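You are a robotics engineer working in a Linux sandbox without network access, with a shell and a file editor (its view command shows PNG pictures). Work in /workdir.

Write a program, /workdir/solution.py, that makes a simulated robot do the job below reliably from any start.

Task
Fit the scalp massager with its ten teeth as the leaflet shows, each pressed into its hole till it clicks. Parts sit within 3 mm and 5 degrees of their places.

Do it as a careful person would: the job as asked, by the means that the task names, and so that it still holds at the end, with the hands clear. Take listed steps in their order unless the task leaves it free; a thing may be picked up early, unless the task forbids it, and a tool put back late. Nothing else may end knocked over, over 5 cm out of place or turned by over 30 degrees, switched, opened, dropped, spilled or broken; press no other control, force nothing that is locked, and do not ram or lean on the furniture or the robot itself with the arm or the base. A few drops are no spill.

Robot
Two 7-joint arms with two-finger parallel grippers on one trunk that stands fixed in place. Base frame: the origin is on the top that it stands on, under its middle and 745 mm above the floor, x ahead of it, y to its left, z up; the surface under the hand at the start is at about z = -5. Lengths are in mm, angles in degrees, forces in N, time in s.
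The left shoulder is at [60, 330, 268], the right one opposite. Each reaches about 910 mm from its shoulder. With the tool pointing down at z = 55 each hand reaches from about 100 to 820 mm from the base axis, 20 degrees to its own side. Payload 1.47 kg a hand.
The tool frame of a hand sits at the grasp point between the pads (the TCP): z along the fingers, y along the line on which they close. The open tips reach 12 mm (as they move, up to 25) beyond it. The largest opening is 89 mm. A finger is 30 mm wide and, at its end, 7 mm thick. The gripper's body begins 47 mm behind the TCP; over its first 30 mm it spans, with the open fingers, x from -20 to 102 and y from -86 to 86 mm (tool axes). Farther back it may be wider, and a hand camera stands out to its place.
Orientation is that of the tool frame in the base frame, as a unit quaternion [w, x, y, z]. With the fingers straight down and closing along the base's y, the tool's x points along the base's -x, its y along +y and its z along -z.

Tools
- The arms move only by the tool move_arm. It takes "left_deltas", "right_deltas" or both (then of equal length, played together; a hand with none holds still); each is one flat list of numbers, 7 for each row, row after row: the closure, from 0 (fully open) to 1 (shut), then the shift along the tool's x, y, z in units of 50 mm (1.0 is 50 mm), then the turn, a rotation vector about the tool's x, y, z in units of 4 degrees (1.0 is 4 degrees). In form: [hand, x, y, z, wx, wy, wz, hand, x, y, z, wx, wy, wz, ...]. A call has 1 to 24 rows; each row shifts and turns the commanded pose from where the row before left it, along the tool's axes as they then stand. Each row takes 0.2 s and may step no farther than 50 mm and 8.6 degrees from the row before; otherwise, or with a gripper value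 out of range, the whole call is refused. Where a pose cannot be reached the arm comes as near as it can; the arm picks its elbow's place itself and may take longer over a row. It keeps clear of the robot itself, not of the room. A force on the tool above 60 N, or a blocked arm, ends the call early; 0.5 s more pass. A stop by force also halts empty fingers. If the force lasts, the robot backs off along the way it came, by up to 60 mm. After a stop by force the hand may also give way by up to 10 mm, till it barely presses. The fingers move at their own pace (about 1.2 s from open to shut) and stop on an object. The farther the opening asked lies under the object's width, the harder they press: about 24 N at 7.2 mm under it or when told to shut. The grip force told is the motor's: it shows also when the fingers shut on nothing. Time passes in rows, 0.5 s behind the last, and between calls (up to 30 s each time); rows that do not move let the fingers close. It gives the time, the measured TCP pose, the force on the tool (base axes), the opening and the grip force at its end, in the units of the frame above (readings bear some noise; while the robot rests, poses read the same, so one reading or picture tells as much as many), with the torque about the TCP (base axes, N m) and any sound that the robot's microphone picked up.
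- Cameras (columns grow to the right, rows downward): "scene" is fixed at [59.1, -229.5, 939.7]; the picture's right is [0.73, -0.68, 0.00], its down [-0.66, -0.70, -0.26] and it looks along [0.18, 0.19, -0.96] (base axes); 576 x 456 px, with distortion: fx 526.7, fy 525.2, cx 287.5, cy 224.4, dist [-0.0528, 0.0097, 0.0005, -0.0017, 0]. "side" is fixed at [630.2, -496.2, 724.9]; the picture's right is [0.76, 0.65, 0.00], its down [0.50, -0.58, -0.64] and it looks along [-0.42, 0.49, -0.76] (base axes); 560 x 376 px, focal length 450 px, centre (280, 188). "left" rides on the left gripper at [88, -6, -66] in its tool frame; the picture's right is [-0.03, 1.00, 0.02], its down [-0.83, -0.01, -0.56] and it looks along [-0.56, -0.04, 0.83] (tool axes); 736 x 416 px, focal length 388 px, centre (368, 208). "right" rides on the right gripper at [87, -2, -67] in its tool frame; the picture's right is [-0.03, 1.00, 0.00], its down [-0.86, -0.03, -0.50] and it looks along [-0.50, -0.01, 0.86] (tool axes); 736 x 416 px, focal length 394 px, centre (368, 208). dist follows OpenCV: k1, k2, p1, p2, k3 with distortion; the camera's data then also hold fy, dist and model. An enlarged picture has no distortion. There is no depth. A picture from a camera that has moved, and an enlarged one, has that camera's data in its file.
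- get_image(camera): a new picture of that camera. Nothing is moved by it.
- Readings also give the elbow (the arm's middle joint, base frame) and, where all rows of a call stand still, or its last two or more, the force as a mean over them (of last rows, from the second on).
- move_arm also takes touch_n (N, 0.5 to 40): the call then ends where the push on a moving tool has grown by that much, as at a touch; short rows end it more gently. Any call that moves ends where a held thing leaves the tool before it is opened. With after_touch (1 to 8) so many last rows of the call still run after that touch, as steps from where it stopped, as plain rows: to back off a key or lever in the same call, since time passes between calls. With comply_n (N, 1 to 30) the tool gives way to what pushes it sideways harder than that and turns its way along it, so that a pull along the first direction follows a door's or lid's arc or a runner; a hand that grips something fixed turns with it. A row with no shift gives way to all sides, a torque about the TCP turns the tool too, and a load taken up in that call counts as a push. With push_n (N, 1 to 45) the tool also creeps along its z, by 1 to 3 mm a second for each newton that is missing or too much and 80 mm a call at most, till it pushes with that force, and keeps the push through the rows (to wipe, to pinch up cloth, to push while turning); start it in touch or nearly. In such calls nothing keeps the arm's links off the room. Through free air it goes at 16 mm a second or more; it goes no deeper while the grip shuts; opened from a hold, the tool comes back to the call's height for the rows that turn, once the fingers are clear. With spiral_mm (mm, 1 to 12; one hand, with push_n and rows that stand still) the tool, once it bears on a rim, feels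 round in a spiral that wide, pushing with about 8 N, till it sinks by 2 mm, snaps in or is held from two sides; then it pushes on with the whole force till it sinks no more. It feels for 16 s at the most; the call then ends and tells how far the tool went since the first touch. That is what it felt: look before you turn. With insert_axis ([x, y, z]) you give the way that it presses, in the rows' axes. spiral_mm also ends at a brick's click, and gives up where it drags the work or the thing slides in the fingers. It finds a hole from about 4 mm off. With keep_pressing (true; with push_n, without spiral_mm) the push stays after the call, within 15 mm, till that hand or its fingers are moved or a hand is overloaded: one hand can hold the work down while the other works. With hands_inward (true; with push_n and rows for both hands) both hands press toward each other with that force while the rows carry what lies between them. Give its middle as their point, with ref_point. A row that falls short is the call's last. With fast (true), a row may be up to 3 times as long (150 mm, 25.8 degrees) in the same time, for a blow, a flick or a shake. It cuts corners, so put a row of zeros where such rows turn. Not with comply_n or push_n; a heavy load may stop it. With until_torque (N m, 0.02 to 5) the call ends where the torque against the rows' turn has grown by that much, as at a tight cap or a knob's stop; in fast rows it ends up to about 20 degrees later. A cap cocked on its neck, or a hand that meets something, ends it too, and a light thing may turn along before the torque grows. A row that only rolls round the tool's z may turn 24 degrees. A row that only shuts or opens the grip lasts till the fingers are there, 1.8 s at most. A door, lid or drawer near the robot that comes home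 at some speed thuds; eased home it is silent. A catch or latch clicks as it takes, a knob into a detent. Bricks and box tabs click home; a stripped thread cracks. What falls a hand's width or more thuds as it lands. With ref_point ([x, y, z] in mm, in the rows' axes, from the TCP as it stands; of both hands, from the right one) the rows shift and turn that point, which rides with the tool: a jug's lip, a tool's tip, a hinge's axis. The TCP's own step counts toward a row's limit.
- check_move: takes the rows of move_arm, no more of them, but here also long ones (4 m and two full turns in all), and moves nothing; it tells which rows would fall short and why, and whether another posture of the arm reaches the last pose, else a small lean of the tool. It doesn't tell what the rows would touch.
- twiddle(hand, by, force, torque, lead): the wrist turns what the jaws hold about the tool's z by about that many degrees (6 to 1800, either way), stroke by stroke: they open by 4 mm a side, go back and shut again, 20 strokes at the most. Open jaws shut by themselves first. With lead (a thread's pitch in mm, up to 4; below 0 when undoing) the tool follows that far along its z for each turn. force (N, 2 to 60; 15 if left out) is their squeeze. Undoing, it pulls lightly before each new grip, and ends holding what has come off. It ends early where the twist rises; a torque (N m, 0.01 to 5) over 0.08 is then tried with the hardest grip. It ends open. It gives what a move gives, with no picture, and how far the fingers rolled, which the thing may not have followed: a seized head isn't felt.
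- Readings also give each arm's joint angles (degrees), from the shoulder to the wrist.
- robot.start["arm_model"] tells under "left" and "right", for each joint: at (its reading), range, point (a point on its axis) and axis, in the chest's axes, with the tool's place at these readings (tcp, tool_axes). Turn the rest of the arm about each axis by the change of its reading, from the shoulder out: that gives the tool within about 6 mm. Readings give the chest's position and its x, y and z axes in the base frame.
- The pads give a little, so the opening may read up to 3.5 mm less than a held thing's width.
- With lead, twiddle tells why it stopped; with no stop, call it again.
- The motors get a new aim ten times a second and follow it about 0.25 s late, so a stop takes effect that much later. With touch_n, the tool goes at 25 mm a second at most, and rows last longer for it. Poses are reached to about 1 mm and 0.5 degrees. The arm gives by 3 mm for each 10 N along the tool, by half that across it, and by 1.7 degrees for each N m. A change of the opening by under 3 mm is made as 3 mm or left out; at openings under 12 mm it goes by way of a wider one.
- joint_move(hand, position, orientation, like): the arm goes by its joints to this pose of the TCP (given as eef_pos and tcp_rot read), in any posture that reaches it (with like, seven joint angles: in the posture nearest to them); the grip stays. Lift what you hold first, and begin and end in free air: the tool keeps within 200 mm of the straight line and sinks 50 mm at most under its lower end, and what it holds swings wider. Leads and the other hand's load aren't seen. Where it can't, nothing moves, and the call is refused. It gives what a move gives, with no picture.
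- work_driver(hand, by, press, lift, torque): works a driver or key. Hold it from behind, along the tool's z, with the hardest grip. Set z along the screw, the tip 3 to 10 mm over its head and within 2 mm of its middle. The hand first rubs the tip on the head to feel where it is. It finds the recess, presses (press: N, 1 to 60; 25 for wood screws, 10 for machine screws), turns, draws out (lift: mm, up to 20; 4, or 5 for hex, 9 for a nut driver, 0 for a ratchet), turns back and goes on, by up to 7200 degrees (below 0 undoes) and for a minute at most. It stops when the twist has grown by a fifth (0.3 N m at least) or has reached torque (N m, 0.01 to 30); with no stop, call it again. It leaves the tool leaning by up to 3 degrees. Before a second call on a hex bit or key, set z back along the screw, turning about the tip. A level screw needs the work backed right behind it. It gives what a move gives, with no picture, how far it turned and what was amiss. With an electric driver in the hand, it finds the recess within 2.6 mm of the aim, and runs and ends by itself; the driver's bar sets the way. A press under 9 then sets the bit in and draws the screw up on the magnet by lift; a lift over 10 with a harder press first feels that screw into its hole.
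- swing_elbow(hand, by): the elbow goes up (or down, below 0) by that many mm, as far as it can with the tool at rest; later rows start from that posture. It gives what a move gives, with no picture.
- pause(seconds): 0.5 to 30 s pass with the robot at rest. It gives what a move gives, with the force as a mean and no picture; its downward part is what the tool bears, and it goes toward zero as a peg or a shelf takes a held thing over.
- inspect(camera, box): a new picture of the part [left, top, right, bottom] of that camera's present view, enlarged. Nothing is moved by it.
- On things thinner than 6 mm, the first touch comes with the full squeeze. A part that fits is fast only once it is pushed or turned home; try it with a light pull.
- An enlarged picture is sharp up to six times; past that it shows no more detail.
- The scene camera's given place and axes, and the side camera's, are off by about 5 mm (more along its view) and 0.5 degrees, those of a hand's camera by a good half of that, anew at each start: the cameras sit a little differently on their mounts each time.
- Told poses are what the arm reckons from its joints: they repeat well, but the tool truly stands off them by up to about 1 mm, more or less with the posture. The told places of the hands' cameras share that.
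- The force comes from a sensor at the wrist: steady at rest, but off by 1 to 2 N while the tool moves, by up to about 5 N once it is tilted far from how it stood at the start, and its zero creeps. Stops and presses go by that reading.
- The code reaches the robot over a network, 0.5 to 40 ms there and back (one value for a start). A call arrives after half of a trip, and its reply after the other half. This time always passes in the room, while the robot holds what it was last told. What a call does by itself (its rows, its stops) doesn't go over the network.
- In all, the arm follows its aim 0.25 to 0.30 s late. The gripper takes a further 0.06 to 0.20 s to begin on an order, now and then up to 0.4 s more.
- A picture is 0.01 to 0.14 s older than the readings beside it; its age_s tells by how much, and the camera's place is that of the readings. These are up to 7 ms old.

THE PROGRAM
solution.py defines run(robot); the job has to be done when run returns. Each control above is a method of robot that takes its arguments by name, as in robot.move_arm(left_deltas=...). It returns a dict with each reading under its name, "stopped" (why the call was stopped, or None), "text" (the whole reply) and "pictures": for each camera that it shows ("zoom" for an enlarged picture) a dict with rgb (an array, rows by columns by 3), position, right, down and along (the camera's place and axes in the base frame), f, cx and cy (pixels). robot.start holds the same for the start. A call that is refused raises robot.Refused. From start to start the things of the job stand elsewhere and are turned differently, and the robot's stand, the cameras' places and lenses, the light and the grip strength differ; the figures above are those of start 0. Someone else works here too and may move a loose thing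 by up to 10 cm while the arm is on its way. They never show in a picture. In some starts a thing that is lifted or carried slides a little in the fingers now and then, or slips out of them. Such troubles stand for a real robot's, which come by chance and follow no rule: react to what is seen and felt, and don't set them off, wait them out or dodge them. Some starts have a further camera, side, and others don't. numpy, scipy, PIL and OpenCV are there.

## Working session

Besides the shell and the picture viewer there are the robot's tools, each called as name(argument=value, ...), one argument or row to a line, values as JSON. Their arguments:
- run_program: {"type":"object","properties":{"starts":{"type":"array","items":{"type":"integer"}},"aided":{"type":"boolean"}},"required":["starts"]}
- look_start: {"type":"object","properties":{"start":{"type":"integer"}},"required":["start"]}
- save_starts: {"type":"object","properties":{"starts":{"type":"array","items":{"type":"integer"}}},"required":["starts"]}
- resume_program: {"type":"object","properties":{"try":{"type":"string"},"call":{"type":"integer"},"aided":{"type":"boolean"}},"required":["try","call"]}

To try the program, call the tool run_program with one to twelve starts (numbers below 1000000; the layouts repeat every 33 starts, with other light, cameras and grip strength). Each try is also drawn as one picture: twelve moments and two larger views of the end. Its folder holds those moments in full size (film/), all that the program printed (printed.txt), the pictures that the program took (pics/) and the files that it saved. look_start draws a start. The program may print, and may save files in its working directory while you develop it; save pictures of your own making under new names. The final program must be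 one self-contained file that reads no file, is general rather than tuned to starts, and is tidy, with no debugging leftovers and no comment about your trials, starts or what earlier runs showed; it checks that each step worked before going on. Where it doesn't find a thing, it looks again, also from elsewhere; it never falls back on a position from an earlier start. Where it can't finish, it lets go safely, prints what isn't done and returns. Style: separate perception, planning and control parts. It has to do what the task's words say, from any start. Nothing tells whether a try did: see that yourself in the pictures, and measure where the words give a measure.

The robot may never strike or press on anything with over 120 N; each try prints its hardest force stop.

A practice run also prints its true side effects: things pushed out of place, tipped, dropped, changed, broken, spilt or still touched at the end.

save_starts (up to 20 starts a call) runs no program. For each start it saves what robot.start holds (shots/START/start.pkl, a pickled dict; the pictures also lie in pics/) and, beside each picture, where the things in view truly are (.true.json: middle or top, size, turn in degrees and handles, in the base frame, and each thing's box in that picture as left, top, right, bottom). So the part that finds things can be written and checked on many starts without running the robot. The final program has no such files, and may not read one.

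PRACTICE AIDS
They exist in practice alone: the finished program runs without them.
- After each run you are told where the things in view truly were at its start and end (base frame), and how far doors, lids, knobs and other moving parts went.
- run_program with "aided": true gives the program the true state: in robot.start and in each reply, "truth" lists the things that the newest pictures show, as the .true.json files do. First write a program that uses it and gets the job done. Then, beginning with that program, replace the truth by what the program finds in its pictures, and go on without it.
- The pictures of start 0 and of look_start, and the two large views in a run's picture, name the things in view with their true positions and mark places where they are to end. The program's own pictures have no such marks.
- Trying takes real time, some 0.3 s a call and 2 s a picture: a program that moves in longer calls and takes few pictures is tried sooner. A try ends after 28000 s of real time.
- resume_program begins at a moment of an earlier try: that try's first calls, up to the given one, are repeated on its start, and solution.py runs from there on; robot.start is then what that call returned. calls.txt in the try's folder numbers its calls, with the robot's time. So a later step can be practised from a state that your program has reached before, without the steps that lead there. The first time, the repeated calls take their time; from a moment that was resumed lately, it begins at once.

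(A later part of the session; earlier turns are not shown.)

```bash
cd /workdir; cat src/60_rig.py; sed -n 1,330p src/70_job.py
```

```text
# ======================================================================
# Control: the arms, grippers and cameras
# ======================================================================

HANDS = ("left", "right")


class Setback(Exception):
    """A step did not work; the job looks again and tries anew."""


class Rig:
    """The robot's controls in terms of poses, with the newest readings."""

    def __init__(self, robot):
        self.robot, self.reading = robot, robot.start
        self.closure = {hand: float(np.clip(1 - self.opening(hand) / FULL_OPENING, 0, 1))
                        for hand in HANDS}
        self.lenses = {name: View(picture) for name, picture in robot.start["pictures"].items()}
        self.mounts = {hand: self.tool(hand).relative(self.lenses[hand].camera) for hand in HANDS}
        self.mount_errors = {hand: [] for hand in HANDS}
        self.whites = {}
        self.clicks = 0

    # ---- readings

    def tool(self, hand):
        w, x, y, z = self.reading[hand + "_tcp_rot"]
        return Frame(self.reading[hand + "_eef_pos"], Rotation.from_quat([x, y, z, w]).as_matrix())

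    def pose(self, hand):
        return pose_of(self.tool(hand))

    def joints(self, hand):
        return np.array(self.reading[hand + "_joint angles"], float)

    def opening(self, hand):
        return float(self.reading[hand + "_grip_width"])

    def force(self, hand):
        return np.array(self.reading[hand + "_contact_force"], float)

    def call(self, control, **arguments):
        """Use one of the robot's controls, counting the clicks that are heard."""
        try:
            reply = getattr(self.robot, control)(**arguments)
        except self.robot.Refused as refusal:
            raise Setback(f"{control} was refused ({refusal})") from refusal
        sound = str(reply.get("heard", ""))
        self.clicks += "snap" in sound or "click" in sound
        return reply

    # ---- cameras

    def view(self, camera, picture, whole):
        """A picture as a view: colour cast and mounting error removed, fingers masked."""
        view = View(picture)
        if camera in HANDS:
            view.tool = view.camera.carry(self.mounts[camera].relative(Frame(np.zeros(3))))
            errors = self.mount_errors[camera]
            if whole and self.opening(camera) > FULL_OPENING - 0.5:
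                fit = fit_fingers(view)
                errors.append((fit.support, view.tool.into(fit.frame.origin)))
                note("fingers", camera, *errors[-1])
            if errors:
                best = max(support for support, _ in errors)
                error = np.median([e for support, e in errors if support > best - 0.1], 0)
                view.camera = Frame(view.camera.origin - view.tool.axes @ error, view.camera.axes)
            fingers = [view.tool.out(corners(box)) for box in hand_boxes(self.opening(camera))[:4]]
            view.blocked = view.cover(fingers, 2)
        if whole:
            self.whites.setdefault(camera, []).append(white_balance(view))
        view.white = np.median(self.whites[camera][-3:], 0)
        return view

    def picture(self, camera):
        reply = self.call("get_image", camera=camera)
        return self.view(camera, reply["pictures"][camera], True)

    def close_up(self, camera, points, margin):
        """An enlarged picture of the points with a margin (mm); None if out of sight."""
        lens = self.lenses[camera]
        if camera in HANDS:
            lens.camera = self.tool(camera).carry(self.mounts[camera])
        pixels = lens.project(points)
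        border = margin * lens.pixels_per_mm(np.mean(points, 0))
        low = np.clip(pixels.min(0) - border, 0, lens.size)
        high = np.clip(pixels.max(0) + border, 0, lens.size)
        if np.any(high - low < 4):
            return None
        size = lens.size * np.clip(np.max((high - low) / lens.size), 1 / 5.5, 1)
        low = np.clip((low + high - size) / 2, 0, lens.size - size)
        reply = self.call("inspect", camera=camera, box=[int(v) for v in (*low, *low + size)])
        return self.view(camera, reply["pictures"]["zoom"], False)

    # ---- moves

    def rows(self, hand, path):
        """Rows that lead along a path whose first pose is the present one."""
        axes = pose_axes(path)
        shifts = (np.diff(path[:, :3], axis=0)[:, None] @ axes[:-1])[:, 0]
        turns = Rotation.from_matrix(np.swapaxes(axes[:-1], 1, 2) @ axes[1:]).as_rotvec(degrees=True)
        return np.c_[np.full(len(shifts), self.closure[hand]), shifts / 50, turns / 4]

    def still(self, hand, count=1):
        return np.tile([self.closure[hand], 0, 0, 0, 0, 0, 0], (count, 1))

    def play(self, hand, rows, **options):
        """Run rows; gives the reason if they were stopped."""
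        for first in range(0, len(rows), 24):
            deltas = {hand + "_deltas": [float(v) for v in rows[first:first + 24].ravel()]}
            self.reading = self.call("move_arm", **deltas, **options)
            if self.reading["stopped"]:
                return self.reading["stopped"]
        return None

    def in_reach(self, hand, path):
        spacing = 1.0
        while len(thinned(path, 60 * spacing, 20 * spacing)) > 25:
            spacing *= 1.25
        rows = self.rows(hand, thinned(path, 60 * spacing, 20 * spacing))
        reply = self.call("check_move", **{hand + "_deltas": [float(v) for v in rows.ravel()]})
        return "fall short" not in reply["text"]

    def follow(self, hand, path, gently=False):
        """Travel through free air; gently goes slowly enough to stop at a touch."""
        path = thinned(path, 10, 2) if gently else thinned(path, 42, 8.2)
        stopped = self.play(hand, np.vstack([self.rows(hand, path), self.still(hand)]),
                            **({"touch_n": 8.0} if gently else {}))
        if stopped:
            raise Setback(f"the {hand} arm was stopped on its way ({stopped})")
        if np.linalg.norm(self.tool(hand).origin - path[-1, :3]) > (5 if gently else 12):
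            raise Setback(f"the {hand} arm fell short of its goal")

    def raise_elbow(self, hand, by):
        self.reading = self.call("swing_elbow", hand=hand, by=float(max(by, 0) + 10))

    def take_posture(self, hand, joints):
        """Change the arm's posture; the tool ends where it is now."""
        self.reading = self.call("joint_move", hand=hand, like=[float(v) for v in joints],
                                 position=[float(v) for v in self.reading[hand + "_eef_pos"]],
                                 orientation=[float(v) for v in self.reading[hand + "_tcp_rot"]])

    def shift(self, hand, by, spacing=10.0, **options):
        """Shift the commanded pose, also under load; gives the reason of a stop."""
        start = self.pose(hand)
        path = line_of_poses(start, start + np.r_[by, 0, 0, 0], spacing, 4)
        return self.play(hand, self.rows(hand, path), **options)

    def lower(self, hand, goal, force, spacing=1.0):
        """Line up over a point and sink gently to it; True if something is met before."""
        start = self.pose(hand)
        way = start[2] - goal[2]
        if way <= 0:
            return False
        over = start + np.r_[0.7 * (goal[:2] - start[:2]), -min(way, 0.5), 0, 0, 0]
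        down = line_of_poses(over, raised(over, goal[2] - over[2]), max(spacing, way / 22.5), 4)
        return bool(self.play(hand, self.rows(hand, np.vstack([start, down])), touch_n=force))

    def feel_down(self, hand, goal, expected, force, spacing=1.0):
        """Like lower, but a touch above the expected height counts only if it repeats."""
        for attempt in range(4):
            before = self.pose(hand)
            if not self.lower(hand, goal, force, spacing):
                return False
            *place, height = self.pose(hand)[:3]
            note("felt", height - expected, self.force(hand))
            if height < expected or (attempt > 0 and height > before[2] - 0.7):
                break
            goal, force = np.r_[place, goal[2]], max(force, 4.0)
        return True

    def set_opening(self, hand, opening):
        closure = float(np.clip(1 - opening / FULL_OPENING, 0, 1))
        if abs(closure - self.closure[hand]) > 0.005:
            self.closure[hand] = closure
            self.play(hand, self.still(hand))


def thinned(path, spacing, turn):
    """As few of a path's poses as keep its corners and the steps within the limits."""
    moves = np.diff(path, axis=0)
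    path = path[np.r_[True, np.linalg.norm(moves, axis=1) > 1e-6]] if len(path) > 2 else path
    moves = np.diff(path, axis=0)
    kept = [0]
    for i in range(1, len(path) - 1):
        ahead = path[i + 1] - path[kept[-1]]
        if (np.linalg.norm(ahead[:3]) > spacing or abs(ahead[3]) + np.linalg.norm(ahead[4:]) > turn
                or unit(moves[i - 1]) @ unit(moves[i]) < 0.8):
            kept.append(i)
    return path[kept + [len(path) - 1]]


# ======================================================================
# Control: moving about and looking round
# ======================================================================

@dataclass
class Load:
    """A tooth in a hand: the pick that took it, and how it sits now in the tool frame."""
    pick: Pick
    held: Tooth
    width: float


class Workplace:
    """Moves the hands safely and keeps the scene up to date."""

    def __init__(self, robot):
        self.rig, self.scene = Rig(robot), Scene()
        chest = np.array(robot.start["chest position"], float)
        self.arms = {hand: Arm(hand, robot.start["arm_model"][hand], chest) for hand in HANDS}
        self.planner = Planner(self.arms, self.scene)
        self.load = None
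        self.option = None      # the one that is being carried out
        self.mishaps = []
        self.last_seen = None

    def held(self, hand):
        return self.load.held if self.load and self.load.pick.hand == hand else None

    def carried(self):
        """The tooth in the hand, if any, in the base frame."""
        if self.load is None:
            return []
        held = self.load.held
        return [Tooth(held.kind, self.rig.tool(self.load.pick.hand).carry(held.frame))]

    # ---- moving about

    def body(self, hand):
        """An arm as it stands, as spheres."""
        return self.arms[hand].balls(self.rig.joints(hand)[None], self.rig.opening(hand))

    def keeps_apart(self, hand, sweep):
        """Whether an arm can make this sweep without coming too near the other one."""
        other = self.body(HANDS[hand == "left"])
        return hands_gap(sweep, other) > min(15, hands_gap(self.body(hand), other) - 5)

    def travel(self, hand, goal, sink=0.0, right_of_way=True):
        """Go to a pose if a clear route leads there and the arm can sink on from it."""
        rig, arm = self.rig, self.arms[hand]
        routes = self.planner.routes(hand, rig.pose(hand), rig.joints(hand), goal,
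                                     rig.opening(hand), self.held(hand))
        for index, path in zip(range(3), routes):
            descent = self.planner.skirting(raised(np.r_[goal[:3], path[-1, 3:]], np.linspace(0, -sink, 4)))
            sweep = arm.balls(arm.solve(np.vstack([path[::3], descent]))[0], rig.opening(hand))
            if right_of_way and index == 0:
                self.make_way(HANDS[hand == "left"], sweep)
            if not self.keeps_apart(hand, sweep): note("  arms", hand)
            if self.keeps_apart(hand, sweep) and rig.in_reach(hand, np.vstack([path, descent[-1]])):
                self.go_along(hand, path)
                if self.planner.posture_holds(hand, rig.joints(hand), descent) < len(descent):
                    self.restore_posture(hand)
                return True
        return False

    def make_way(self, hand, sweep):
        """Park an arm if it stands where the other one is going."""
        rig, arm = self.rig, self.arms[hand]

        def nuisance(pose):
            return intrusion(arm.balls(arm.solve(pose[None])[0], rig.opening(hand)), sweep)[0]

        here = nuisance(rig.pose(hand))
        for place in self.in_turn(self.planner.parking(hand, rig.joints(hand), sweep), 4) if here > 1.6 else ():
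            if nuisance(place.pose) < here - 0.6: note("park", hand, here, nuisance(place.pose), place.pose[:4])
            if nuisance(place.pose) < here - 0.6 and self.travel(hand, place.pose, right_of_way=False):
                break
        if intrusion(self.body(hand), sweep)[0] > max(1.6, nuisance(rig.pose(hand)) + 0.5):
            self.restore_posture(hand)

    def go_along(self, hand, path):
        """Follow a route, stopping to restore the arm's posture wherever it strays too far."""
        rig = self.rig
        while len(path) > 1:
            count = self.planner.posture_holds(hand, rig.joints(hand), path)
            if count < min(len(path), 12):
                self.restore_posture(hand)
                count = max(self.planner.posture_holds(hand, rig.joints(hand), path), 6)
            rig.follow(hand, path[:count])
            path = path[count - 1:]

    def restore_posture(self, hand):
        """Bring the elbow back up: exactly in free air, else as far as it swings by itself."""
        rig, arm, opening = self.rig, self.arms[hand], self.rig.opening(hand)
        planned, reached = arm.solve(rig.pose(hand)[None])
        postures = np.linspace(rig.joints(hand), planned[0], 12)
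        elbows = arm.skeleton(postures)[:, 8]
        if not reached[0] or np.abs(postures[-1] - postures[0]).max() < 4:
            return
        t0, p0 = rig.reading["time"], rig.pose(hand)  # note(
        if (abs(postures[-1, 6] - postures[0, 6]) < 180 and self.planner.passable(hand, postures)
                and self.planner.clearance(arm.poses(postures), opening, self.held(hand)).min() > 8
                and self.keeps_apart(hand, arm.balls(postures, opening))):
            with suppress(Setback):
                rig.take_posture(hand, planned[0])
                note("posture", hand, (postures[-1] - postures[0])[0], np.linalg.norm(arm.poses(postures)[:, :3] - p0[:3], axis=1).max(), np.abs(rig.joints(hand) - planned).max(), (rig.pose(hand) - p0)[:3], rig.reading["time"] - t0)
                return
        if elbows[-1, 2] > elbows[0, 2] + 6:
            rig.raise_elbow(hand, elbows[-1, 2] - elbows[0, 2])
            note("elbow", hand, (postures[-1] - postures[0])[0], np.abs(rig.joints(hand) - planned).max())

    def edge_to(self, hand, goal):
        """Go straight to a pose near by, among the things."""
        start = self.rig.pose(hand)
        start[3] = goal[3] + wrap(start[3] - goal[3])
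        path = np.vstack([start, self.planner.skirting(line_of_poses(start, goal, 5, 1)[1:])])
        clear = self.planner.clearance(path, self.rig.opening(hand))
        if clear.min() < min(clear[0], 0) - 1:
            raise Setback(f"something is in the {hand} hand's way")
        self.rig.follow(hand, path, gently=True)

    def edge_over(self, hand, pose):
        """Go to where the hand can sink straight down to a pose."""
        high = raised(pose, 24)
        self.edge_to(hand, high if np.allclose(self.planner.skirting(high), high) else raised(pose, 6))

    def rise(self, hand, height, spacing=10.0):
        pose = self.rig.pose(hand)
        self.rig.shift(hand, (self.planner.skirting(raised(pose, height)) - pose)[:3], spacing)

    def in_turn(self, options, count):
        """The cheapest options, shunning those like the ones that were tried or went wrong."""
        costs = np.array([option.cost for option in options])
        for mishap in self.mishaps if options else ():
            costs += 1.5 * resemblance(options, mishap)
        for _ in range(min(count, len(options))):
            best = int(np.argmin(costs))
            yield options[best]
            costs += 1.5 * resemblance(options, options[best])
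            costs[best] = np.inf

    def reach(self, options, hover=0.0):
        """Bring a hand above the best option that can be reached; gives it, or None."""
        rig = self.rig
        for option in self.in_turn(options, 10):
            hand, goal = option.hand, raised(option.pose, hover)
            note("option", type(option).__name__, hand, option.cost, option.pose, option.opening, getattr(option, "pinch", ""), getattr(option, "upright", ""))
            if option.opening is not None and option.opening < rig.opening(hand):
                rig.set_opening(hand, option.opening)
            self.mishaps.append(option)
            self.option = None
            if self.travel(hand, goal, hover):
                self.option = self.mishaps.pop()
                if option.opening is not None:
                    rig.set_opening(hand, option.opening)
                return option
        return None

    def aim(self, point, distance, slant, hands=HANDS, unlike=()):
        """Bring a hand's camera to bear on a point; gives the hand, or None."""
        rig = self.rig
        hands = [self.load.pick.hand] if self.load else hands
        option = self.reach([option for hand in hands for option in self.planner.viewpoints(
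            hand, rig.joints(hand), rig.mounts[hand], point, distance, slant, self.held(hand), unlike)])
        return option and option.hand

    def overview(self, point, distance=330):
        """A hand and its whole picture from above a point; both None if out of reach."""
        hand = self.aim(np.r_[point[:2], self.scene.table], distance, 8)
        if hand is None:
            return None, None
        if not self.held(hand):
            self.rig.set_opening(hand, FULL_OPENING)
        return hand, self.rig.picture(hand)

    def fixed_views(self):
        return [self.rig.picture(camera) for camera in self.rig.lenses if camera not in HANDS]

    # ---- the first look

    def survey(self):
        """Find the massager, the leaflet, the racks and the loose teeth."""
        rig, scene = self.rig, self.scene
        views = {camera: rig.view(camera, picture, True)
                 for camera, picture in rig.robot.start["pictures"].items()}
        for attempt in range(4):
            score, frame = max((spot_massager(view, scene, (320, 0), 640, 5)
                                for view in views.values()), key=lambda found: found[0])
            scene.massager = Massager(frame)
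            scene.work = Frame.flat(*frame.origin, frame.yaw if frame.yaw < 0 else frame.yaw - 180)
            figures, scene.leaflet = spot_leaflet(list(views.values()), scene)
            note("first", score, frame.origin, figures)
            if score > 0.45 and figures > 0.4:
                break
            self.step_aside(attempt)
            views = {camera: rig.picture(camera) for camera in views}
        else:
            raise Setback("the massager and its leaflet are not in sight")
        self.persist(lambda: self.find_massager(measure=True))
        self.persist(self.find_racks)
        if len(scene.racks) == 2:
            left, right = sorted((rack.frame.origin for rack in scene.racks), key=lambda at: -at[1])
            scene.work = Frame.flat(*scene.massager.frame.origin, bearing(right - left))

    def persist(self, step, attempts=4):
        """Try a step again after setbacks; the last setback is passed on."""
        for _ in range(attempts - 1):
            try:
                return step()
            except Setback as setback:
                print(f"Trying again: {setback}.")
        return step()

    def step_aside(self, attempt):
        """Draw both hands back high over the table, to see past them and from elsewhere."""
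        for hand, arm in self.arms.items():
            start = self.rig.pose(hand)
            high = raised(start, max(370 - start[2], 0))
            swing = arm.side * (20 if attempt % 2 else -20)
            there = arm.shoulder + 280 * heading(arm.azimuth(start) + swing)
            back = np.r_[there[:2], high[2], high[3] + swing, high[4:]]
            path = np.vstack([line_of_poses(start, high, 10, 3), line_of_poses(high, back, 10, 3)])
            if self.rig.in_reach(hand, path):
                self.rig.follow(hand, path)

    # ---- the massager

    def find_massager(self, measure=False):
        """Find the massager from above; measure also takes its height and size."""
        scene, massager = self.scene, self.scene.massager
        last = massager.frame
        for offset in ((-15, 0, 0), (-90, 60, 0), (60, -60, 0)):
            hand, view = self.overview(last.out(offset), 270)
            if view is None:
                continue
            _, massager.frame = spot_massager(view, scene, last.origin, 300, 2.5)
            free = freedoms(3 * LEVEL, [2 * UP], 0.04 * measure)
            fit = fit_holder([view], massager, free, self.carried(), starts=400)
            note("massager", fit.frame.origin, fit.frame.yaw, fit.frame.scale, fit.parts)
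            massager.frame = fit.frame
            if fit.support > 0.4 and (not measure or self.measure_massager(hand)):
                scene.mat = spot_mat(view, scene)
                return
        massager.frame = last
        raise Setback("the massager was not found")

    def measure_massager(self, hand):
        """Take the table's height and the size of all parts from two close views."""
        scene, massager = self.scene, self.scene.massager
        head, views = massager.frame.out([-46, 0, 0]), []
        for _ in range(2):
            if self.aim(head, 180, 20, [hand], views) is None:
                return False
            views.append(self.rig.close_up(hand, massager.corners()[0], 8))
        free = freedoms(2 * LEVEL, [0.7 * UP], 0.02)
        massager.frame = fit_holder(views[:1], massager, free, starts=400).frame
        along_sight = np.r_[0.03 * (massager.frame.origin - views[0].camera.origin), 0, 0, 0, 0.03]
        fit = fit_holder(views, massager, np.vstack([0.25 * free, along_sight]), starts=400)
        note("measured", fit.frame.origin, fit.frame.yaw, fit.frame.scale, fit.parts)
        if min(fit.parts[1::2]) < 0.25:
            return False
        massager.frame, scene.scale = fit.frame, fit.frame.scale
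        scene.table = fit.frame.origin[2] - (MASSAGER_HEIGHT + MAT_HEIGHT) * scene.scale
        return True

    def sight_holder(self, hand, holder, hole, slack=2.0):
        """Measure a holder round one hole from where the hand is; False if it is not there."""
        points = np.vstack([holder.mouth(hole), holder.seated(hole, "short").below_top(0)])
        view = self.rig.close_up(hand, points, 24)
        if view is None:
            return False
        others = self.carried() + self.scene.loose
        turn = pivots(Tooth("short", holder.frame), holder.mouth(hole), [0.5 * slack * UP])
        fit = fit_holder([view], holder, np.vstack([freedoms([*slack * LEVEL, 0.6 * UP]), turn]), others)
        note("sight", hole, fit.frame.out(holder.holes[hole]), fit.frame.out(holder.holes[hole]) - holder.mouth(hole), fit.parts, fit.count)
        if fit.support < 0.42 or fit.count < 40:
            return False
        holder.frame = fit.frame
        return True

    def expect_holder(self, hand, holder, hole):
        if not self.sight_holder(hand, holder, hole):
            self.refind(holder)
            raise Setback("the hole is not where it was")

    # ---- racks and loose teeth

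    def find_racks(self):
        """Look for racks until two are known: where the fixed cameras hint, then beside the mat."""
        scene, work = self.scene, self.scene.massager.frame
        hints = [frame.origin for view in self.fixed_views()
                 for frame in spot_racks(view, scene, work.origin, 400, 4)]
        hints += list(work.out([(x, y, 0) for y in (0, 100, -100) for x in (-210, 210)]))
        for hint in hints:
            if len(scene.racks) < 2 and not self.near_rack(hint, 130):
                self.find_rack(hint)

    def near_rack(self, point, distance):
        return any(np.linalg.norm((rack.frame.origin - point)[:2]) < distance for rack in self.scene.racks)

    def find_rack(self, hint):
        scene = self.scene
        hand = self.aim(hint, 260, 28)
        if hand is None:
            return
        if not self.held(hand):
            self.rig.set_opening(hand, FULL_OPENING)
        for frame in spot_racks(self.rig.picture(hand), scene, hint, 240, 2):
            if len(scene.racks) < 2 and not self.near_rack(frame.origin, 70):
                view = self.rig.close_up(hand, frame.out(corners(((-65, -40, -19), (65, 40, 30)))), 10)
                rack = view and identify_rack(view, frame, scene, self.carried())
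                scene.racks += [rack] if rack else []

    def missing(self, kind):
        """How many teeth of a kind are not accounted for."""
        needed = sum(len(holes) for step_kind, holes in LEAFLET_STEPS if step_kind == kind)
        return needed - sum(tooth.kind == kind for tooth in self.scene.teeth() + self.carried())

    def search(self, kind, hole):
        """Look ever farther round for any teeth of a kind that are not accounted for."""
        scene = self.scene
        racks = sorted(scene.racks, key=lambda rack: len(rack.filled))
        holders = [rack.frame.origin for rack in racks] + [scene.massager.mouth(hole)]
        recent = [] if self.last_seen is None else [self.last_seen]
        table = sorted(scene.work.out(np.column_stack(grid(np.arange(-420, 421, 140), (-150, 80), [0]))),
                       key=lambda place: np.linalg.norm(place - (recent + holders)[0]))
        for places in (recent, holders, table):
            self.find_loose_teeth(kind, places)
            for place in places if places is not table else ():
                if self.missing(kind) > 0:
                    self.find_stray_tooth(kind, place, hole)
```

```bash
cd /workdir; sed -n 331,760p src/70_job.py
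```

```text
        if self.missing(kind) > 0: raise SystemExit("DEV missing " + kind)  # note(

    def find_stray_tooth(self, kind, place, hole):
        """Look from three sides for a tooth that stands, leans or has dropped into a hole."""
        scene, views = self.scene, []
        centre = np.r_[place[:2], scene.table + 25]
        for _ in range(3):
            hand = self.aim(centre, 230, 28, unlike=views)
            if hand:
                self.rig.set_opening(hand, FULL_OPENING)
                views.append(self.rig.picture(hand))
        note("stray", kind, centre, dump(scene))
        tooth = locate_stray_tooth(views, scene, centre, kind) if len(views) > 1 else None
        note("  found", tooth and (tooth.middle, bearing(tooth.frame.axis), tooth.frame.axis[2]))
        if tooth is None:
            return
        seats = [(rack, slot) for rack in scene.racks for slot in rack.holes] + [(scene.massager, hole)]
        for holder, seat in seats:
            if seat not in holder.filled and np.linalg.norm(holder.seated(seat, kind).middle - tooth.middle) < 4.5:
                holder.filled[seat] = kind
                return
        scene.loose.append(tooth)

    def find_loose_teeth(self, kind, places):
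        """Look down on one place after another for teeth that lie flat, until none is missing."""
        feet = [frame.out(corners(box)) for frame, box in self.planner.plates if kind == "long"]
        for place in places:
            hand, view = self.overview(place) if self.missing(kind) > 0 else (None, None)
            for guess in spot_loose_teeth(view, self.scene, place, kind, feet) if view else ():
                if self.missing(kind) > 0:
                    self.confirm_loose_tooth(hand, guess)

    def confirm_loose_tooth(self, hand, guess):
        known = self.scene.teeth()
        if any(np.linalg.norm(tooth.middle - guess.middle) < 9 for tooth in known):
            return
        view = self.rig.close_up(hand, guess.balls()[:, :3], 18)
        fit = view and fit_lying_tooth(view, guess, 2.5, known)
        if fit and fit.support > 0.62 and fit.count > 80:
            self.scene.loose.append(Tooth(guess.kind, fit.frame))
        note("confirm", fit and (Tooth(guess.kind, fit.frame).middle, bearing(fit.frame.axis), fit.support, fit.count))

    def refind(self, holder):
        """Look again for a holder that is not where or as it was."""
        if holder is self.scene.massager:
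            self.find_massager()
            return
        self.scene.racks.remove(holder)
        self.find_rack(holder.frame.origin)
        if len(self.scene.racks) < 2:
            self.find_racks()


# ======================================================================
# Control: the job
# ======================================================================

TOUCH_FORCE = 2.5
PRESS_FORCE = 52.0
CHECK_FORCE = 18.0
HEIGHT_DOUBT = 3.8
MOVES_PER_TOOTH = 24
SETBACKS_PER_TOOTH = 10


def hole_name(hole):
    return f"hole {hole[1]} of the {hole[0]} row"


class Job(Workplace):
    """Takes the teeth one by one, stands each in its hole and presses it home."""

    def __init__(self, robot):
        super().__init__(robot)
        self.clicked = set()
        self.pressed = []
        self.may_drag = True

    def work(self):
        """Follow the leaflet; a tooth that cannot be fitted ends the work, to keep the order."""
        self.survey()
        for kind, holes in LEAFLET_STEPS:
            for hole in holes:
                self.fit(kind, hole)

    def fit(self, kind, hole):
        """Fit one hole, trying again after setbacks."""
        setbacks = 0
        for _ in range(MOVES_PER_TOOTH):
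            try:
                if hole not in self.scene.massager.filled:
                    self.advance(kind, hole)
                if hole in self.scene.massager.filled:
                    self.press(hole)
                    self.mishaps.clear()
                    return
            except Setback as setback:
                print(f"At {hole_name(hole)}: {setback}.")
                self.mishaps += [self.option] if self.option else []
                setbacks += 1
                if setbacks == SETBACKS_PER_TOOTH:
                    break
        raise Setback(f"{hole_name(hole)} could not be fitted")

    def finish(self):
        """Put down what is still held, take the hands away and tell what is left undone."""
        for step in (self.let_go, *(partial(self.withdraw, hand) for hand in HANDS)):
            try:
                self.persist(step, 2)
            except Setback as setback:
                print(f"While clearing up: {setback}.")
        undone = [f"{kind} tooth in {hole_name(hole)}" for kind, holes in LEAFLET_STEPS
                  for hole in holes if hole not in self.clicked]
        print("Not done: " + "; ".join(undone) if undone else "All ten teeth have clicked home.")

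    def let_go(self):
        self.check_load()
        if self.load:
            self.put_aside(next(hole for hole in Massager.holes if hole not in self.scene.massager.filled))

    def withdraw(self, hand):
        """Take a hand up and away from the work."""
        pose = self.rig.pose(hand)
        if self.scene.leaflet and pose[2] < 180:
            work = np.array([[*self.scene.massager.frame.origin, 50]])
            if not self.travel(hand, raised(pose, 200 - pose[2])):
                self.reach(self.planner.parking(hand, self.rig.joints(hand), work))

    def advance(self, kind, hole):
        """Bring a tooth one move nearer to standing in its hole."""
        massager = self.scene.massager
        self.check_load()
        if self.load is None:
            self.search(kind, hole)
            if hole not in massager.filled:
                self.take(kind, hole)
        load = self.load
        if load and not (load.held.kind == kind and load.pick.upright and self.stand_in(massager, hole)):
            self.put_aside(hole)

    # ---- taking a tooth

    def take(self, kind, hole):
        """Take a tooth of that kind, or else make room for taking one."""
        scene = self.scene
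        placing = partial(self.planner.insertion_cost, holder=scene.massager, hole=hole)
        racked = [tooth for rack in scene.racks for tooth in rack.teeth() if tooth.kind == kind]
        option = self.reach(self.loose_options(kind, placing), 38)
        if option is None and racked:
            option = self.reach(self.planner.standing_picks(racked, placing), 38)
        if option is None:
            note("stuck", dump(scene))
            raise Setback(f"no {kind} tooth is in reach")
        if isinstance(option, Nudge):
            self.nudge(option)
        elif isinstance(option, Drag):
            self.drag(option)
        elif option.tooth in scene.loose:
            self.take_loose(option)
        else:
            rack, slot = self.grip_in_rack(option)
            del rack.filled[slot]
            self.lift()

    def loose_options(self, kind, placing):
        """Picks of the loose teeth of a kind; if those are poor, ways to make room too."""
        planner, teeth = self.planner, [tooth for tooth in self.scene.loose if tooth.kind == kind]
        options = [pick for tooth in teeth for pick in (
            planner.standing_picks([tooth], placing) if tooth.erect else planner.lying_picks(tooth, placing))]
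        for remedy, poor in [(planner.nudges, 2.5), *[(planner.drags, 6.0)] * self.may_drag, (planner.clearings, 8.0)]:
            if min([np.inf] + [option.cost for option in options]) + len(self.mishaps) > REGRASP_COST + poor:
                options += [option for tooth in teeth if tooth.flat for option in remedy(tooth)]
        return options

    def grip_in_rack(self, pick):
        """Grip a tooth that stands in a rack; gives the rack and the slot."""
        rig, hand = self.rig, pick.hand
        rack, slot = next((rack, slot) for rack in self.scene.racks for slot in rack.filled
                          if np.allclose(rack.seated(slot).middle, pick.tooth.middle))
        if self.sight_holder(hand, rack, slot):
            tooth = rack.seated(slot)
            pick.pose = pick.pose + np.r_[tooth.middle - pick.tooth.middle, 0, 0, 0]
            pick.tooth = tooth
            self.edge_to(hand, raised(pick.pose, 22))
            blocked = rig.lower(hand, pick.pose, 2 * TOUCH_FORCE, 4)
            if not blocked and self.grip(pick, 2 * TOOTH_RADIUS * self.scene.scale):
                return rack, slot
            rig.shift(hand, 36 * UP)
        self.refind(rack)
        raise Setback("the tooth in the rack is not where it was")

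    def drag(self, drag):
        """Draw a rack aside by one of its teeth; once only, so that it stays near its place."""
        rig, hand = self.rig, drag.hand
        rack, slot = self.grip_in_rack(drag)
        self.load, self.may_drag = None, False
        rig.shift(hand, drag.stroke, 2.5, touch_n=8)
        rack.frame = Frame((rig.pose(hand) - drag.pose)[:3] * [1, 1, 0]).carry(rack.frame)
        note("dragged", (rig.pose(hand) - drag.pose)[:3], rig.force(hand))
        rig.set_opening(hand, drag.opening)
        rig.shift(hand, 38 * UP)
        if not self.sight_holder(hand, rack, slot, 5):
            self.refind(rack)

    def sight_loose(self, option):
        """Measure a loose tooth from near by, and move the option's pose along with it."""
        scene, old = self.scene, option.tooth
        scene.loose.remove(old)
        self.last_seen = old.middle
        view = self.rig.close_up(option.hand, old.balls()[:, :3], 14)
        fit = view and (fit_lying_tooth(view, old, 2.0, scene.teeth()) if old.flat
                        else fit_stray_tooth(view, scene, old, 1.5))
        note("lying", fit and (Tooth(old.kind, fit.frame).middle, bearing(fit.frame.axis), fit.support, fit.count))
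        if not fit or fit.support < 0.5 or fit.frame.axis @ old.frame.axis < 0.95:
            raise Setback("the loose tooth is not where it was")
        option.tooth = Tooth(old.kind, fit.frame)
        turn = rotation(UP * old.flat * wrap(bearing(fit.frame.axis) - bearing(old.frame.axis)))
        option.pose = pose_of(Frame(option.tooth.middle, turn).carry(Frame(-old.middle)).carry(
            frame_of(option.pose)))

    def touch_down(self, hand, pose):
        """Sink onto what should be met at a pose; gives how far above it the hand stopped."""
        self.edge_over(hand, pose)
        self.rig.lower(hand, raised(pose, 4), 2 * TOUCH_FORCE, 3)
        self.rig.feel_down(hand, raised(pose, -4.5), pose[2] + 1, TOUCH_FORCE, 0.6)
        note("touch", self.rig.pose(hand)[2] - pose[2], self.rig.force(hand))
        return self.rig.pose(hand)[2] - pose[2]

    def nudge(self, nudge):
        """Roll or shove a lying tooth along with the shut finger tips."""
        self.sight_loose(nudge)
        rig, hand, tooth = self.rig, nudge.hand, nudge.tooth
        if abs(self.touch_down(hand, nudge.pose)) < HEIGHT_DOUBT:
            rig.shift(hand, nudge.lift * UP)
            rig.shift(hand, nudge.stroke, 3, touch_n=8)
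            note("nudged", nudge.lift, (rig.pose(hand) - nudge.pose)[:3], nudge.stroke, rig.force(hand))
        else:
            self.mishaps.append(nudge)
        middle = tooth.middle + nudge.follows * (rig.pose(hand) - nudge.pose)[:3]
        rig.shift(hand, 8 * UP)
        rig.shift(hand, (nudge.pose - rig.pose(hand))[:3] * [1, 1, 0])
        self.rise(hand, 32)
        self.confirm_loose_tooth(hand, self.scene.lying(tooth.kind, middle, bearing(tooth.frame.axis)))

    def take_loose(self, pick):
        """Take a loose tooth; if it lies flat, the fingers first feel for the ground."""
        rig, hand = self.rig, pick.hand
        self.sight_loose(pick)
        endwise = abs(pick.held.frame.axis[1]) > 0.7
        width = pick.tooth.length if endwise else 2 * TOOTH_RADIUS * self.scene.scale
        if pick.tooth.flat:
            arrived = self.touch_down(hand, pick.pose) < HEIGHT_DOUBT
            rig.shift(hand, (1.0 + max(tip_reach(width) - tip_reach(pick.opening), 0)) * UP)
        else:
            self.edge_over(hand, pick.pose)
            rig.lower(hand, pick.pose, 2 * TOUCH_FORCE, 2)
            arrived = rig.pose(hand)[2] - pick.pose[2] < HEIGHT_DOUBT
        if arrived and self.grip(pick, width):
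            self.lift()
            return
        self.rise(hand, 40)
        raise Setback("the fingers did not get the loose tooth")

    def grip(self, pick, width):
        """Shut the fingers; they open again unless they hold something of that width."""
        rig, hand = self.rig, pick.hand
        rig.set_opening(hand, 0)
        note("grip", rig.opening(hand), width, rig.force(hand), (rig.pose(hand) - pick.pose)[:3])
        if abs(rig.opening(hand) + PAD_GIVE - width) > 2.5:
            rig.set_opening(hand, pick.opening)
            return False
        pick.pose = rig.pose(hand)
        self.load = Load(pick, pick.held, rig.opening(hand))
        return True

    def lift(self):
        self.rise(self.load.pick.hand, 24, 6)
        self.check_load()

    def check_load(self):
        """Make sure that the tooth is still between the fingers."""
        if self.load and self.rig.opening(self.load.pick.hand) < 0.6 * self.load.width:
            self.last_seen, self.load = self.carried()[0].middle, None
            raise Setback("the tooth slipped out of the fingers")

    def measure_load(self):
        """See how the tooth sits in the fingers now."""
        self.check_load()
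        load, hand = self.load, self.load.pick.hand
        view = self.rig.close_up(hand, self.carried()[0].balls()[:, :3], 11)
        fit = fit_held_tooth(view, load.held, load.pick.pinch)
        frame = view.tool.relative(fit.frame)
        note("held", frame.origin, frame.origin - load.held.frame.origin, turn_between(load.held.frame.axis, frame.axis), fit.support, fit.count)
        if fit.support > 0.62:
            swing = np.linalg.norm(turn_between(load.held.frame.axis, frame.axis))
            load.held = Tooth(load.held.kind, frame)
            if swing > 6:
                raise Setback("the tooth has swung in the fingers")

    # ---- putting it down

    def stand_in(self, holder, hole):
        """Stand the held tooth in a hole and let go; False if no pose allows it."""
        rig, hand = self.rig, self.load.pick.hand
        tallest = max([0] + [TOOTH_LENGTH[kind] - PEG_LENGTH for kind in holder.filled.values()])
        option = self.reach(self.planner.options(
            hand, rig.joints(hand), *self.planner.insertions(self.load.held, holder, hole)),
            (tallest + FREE_DEPTH) * self.scene.scale + 22)
        if option is None:
            return False

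        def above(height):
            return upright_poses(self.load.held, holder.mouth(hole) + height * UP, option.pose[3])[0]

        clicks, peg = rig.clicks, PEG_LENGTH * self.scene.scale
        self.measure_load()
        self.expect_holder(hand, holder, hole)
        for aside in np.vstack([np.zeros((2, 3)), 1.4 * heading([0, 180, 90, 270])]):
            self.edge_to(hand, above(13))
            self.measure_load()
            self.expect_holder(hand, holder, hole)
            mouth = above(0) + np.r_[aside, 0, 0, 0]
            self.edge_to(hand, raised(mouth, 3))
            rig.feel_down(hand, raised(mouth, -peg - 4), mouth[2] - 5.5, TOUCH_FORCE + 1)
            depth = mouth[2] - rig.pose(hand)[2]
            note("depth", depth, (rig.pose(hand) - mouth)[:2])
            self.check_load()
            if 4.5 < depth < peg + 2.5:
                rig.set_opening(hand, RELEASE_OPENING)
                holder.filled[hole], self.load = self.load.held.kind, None
                if holder is self.scene.massager and rig.clicks > clicks:
                    self.clicked.add(hole)
                rig.shift(hand, 40 * UP)
                return True
            rig.shift(hand, (depth + 4) * UP)
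        raise Setback("the peg did not find its hole")

    def put_aside(self, hole):
        """Stand the held tooth in a rack, away from loose teeth, or else lay it on the table."""
        slots = [(rack, slot) for rack in self.scene.racks for slot in rack.holes if slot not in rack.filled
                 and all(np.linalg.norm(tooth.middle - rack.mouth(slot)) > ELBOW_ROOM for tooth in self.scene.loose)]
        if not (self.load.pick.upright and any(self.stand_in(*slot) for slot in slots)):
            self.lay_down(hole)

    def lay_down(self, hole):
        """Lay the held tooth on the table, where it can be taken at a slant."""
        rig, load, hand = self.rig, self.load, self.load.pick.hand
        lean = rotation(-load.pick.pose[3] * UP) @ np.r_[load.pick.pose[4:], 0]
        axis = rotation(lean) @ FINGERS_DOWN @ load.held.frame.axis
        opening = load.width + 12
        for share in (1.0, 0.8, 0.6, 0.3, 0.0):
            levelled = lean + share * turn_between(axis, heading(bearing(axis + [0.3, 0, 0] * axis[2:])))
            option = self.reach(self.planner.resting_places(
                hand, rig.joints(hand), load.held, levelled, opening, self.scene.massager, hole), 25)
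            if option:
                break
        else:
            raise Setback("there is no place to lay the tooth down")
        self.check_load()
        rig.lower(hand, raised(option.pose, 8), TOUCH_FORCE + 1, 3)
        rig.feel_down(hand, raised(option.pose, -4), option.pose[2] + 2, TOUCH_FORCE, 0.7)
        rig.shift(hand, 0.6 * UP)
        tooth = self.carried()[0]
        rig.set_opening(hand, opening)
        self.load = None
        self.rise(hand, 40)
        self.confirm_loose_tooth(hand, self.scene.lying(tooth.kind, tooth.middle, bearing(tooth.frame.axis)))
        self.last_seen = tooth.middle

    # ---- pressing it home

    def press(self, hole):
        """Press on a standing tooth with the shut finger tips until it clicks."""
        rig, massager = self.rig, self.scene.massager
        tooth = massager.seated(hole)
        option = self.reach([option for hand in HANDS
                             for option in self.planner.presses(hand, rig.joints(hand), tooth)], 28)
        if option is None:
            if hole in self.clicked:
                return
            raise Setback("the tooth's top is out of reach")
        hand = option.hand
        self.expect_holder(hand, massager, hole)
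        top = option.pose + np.r_[massager.seated(hole).middle - tooth.middle, 0, 0, 0]
        self.edge_to(hand, raised(top, 12))
        rest, clicks = rig.force(hand), rig.clicks
        touched = rig.feel_down(hand, raised(top, -4), top[2] + 5, TOUCH_FORCE)
        note("top", touched, (rig.pose(hand) - top)[:3])
        found = touched and rig.pose(hand)[2] - top[2] < 6
        if found:
            self.push(hand, top, rest, clicks, CHECK_FORCE if hole in self.clicked else PRESS_FORCE)
            self.pressed.append(hole)
        rig.shift(hand, 28 * UP)
        if not found:
            del massager.filled[hole]
            self.refind(massager)
            raise Setback("the tooth does not stand in its hole")
        if rig.clicks > clicks:
            self.clicked.add(hole)
        elif hole not in self.clicked and self.pressed.count(hole) < 3:
            raise Setback("the tooth did not click")

    def push(self, hand, top, rest, clicks, full):
        """Push down in steps, against the arm's sideways give, until a click or the full force."""
        rig, pushed = self.rig, np.zeros(3)
        for _ in range(24):
            force = rig.force(hand) - rest
            note("  F", force, rig.pose(hand)[:3] - top[:3], rig.clicks - clicks)
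            if rig.clicks > clicks or force[2] > full - 3 or rig.pose(hand)[2] < top[2] - 6:
                break
            depth = min(2.5, 0.3 * (full - force[2]))
            drift = rig.pose(hand)[:2] - top[:2] - 0.15 * force[:2]
            step = np.r_[pushed[:2] * depth / (4 - pushed[2]) - 0.6 * drift, -depth]
            rig.shift(hand, step)
            pushed += step
        rig.shift(hand, -pushed, 4)


def run(robot):
    job = Job(robot)
    try:
        job.work()
    except Setback as setback:
        print(f"Giving up: {setback}.")
    finally:
        job.finish()
```

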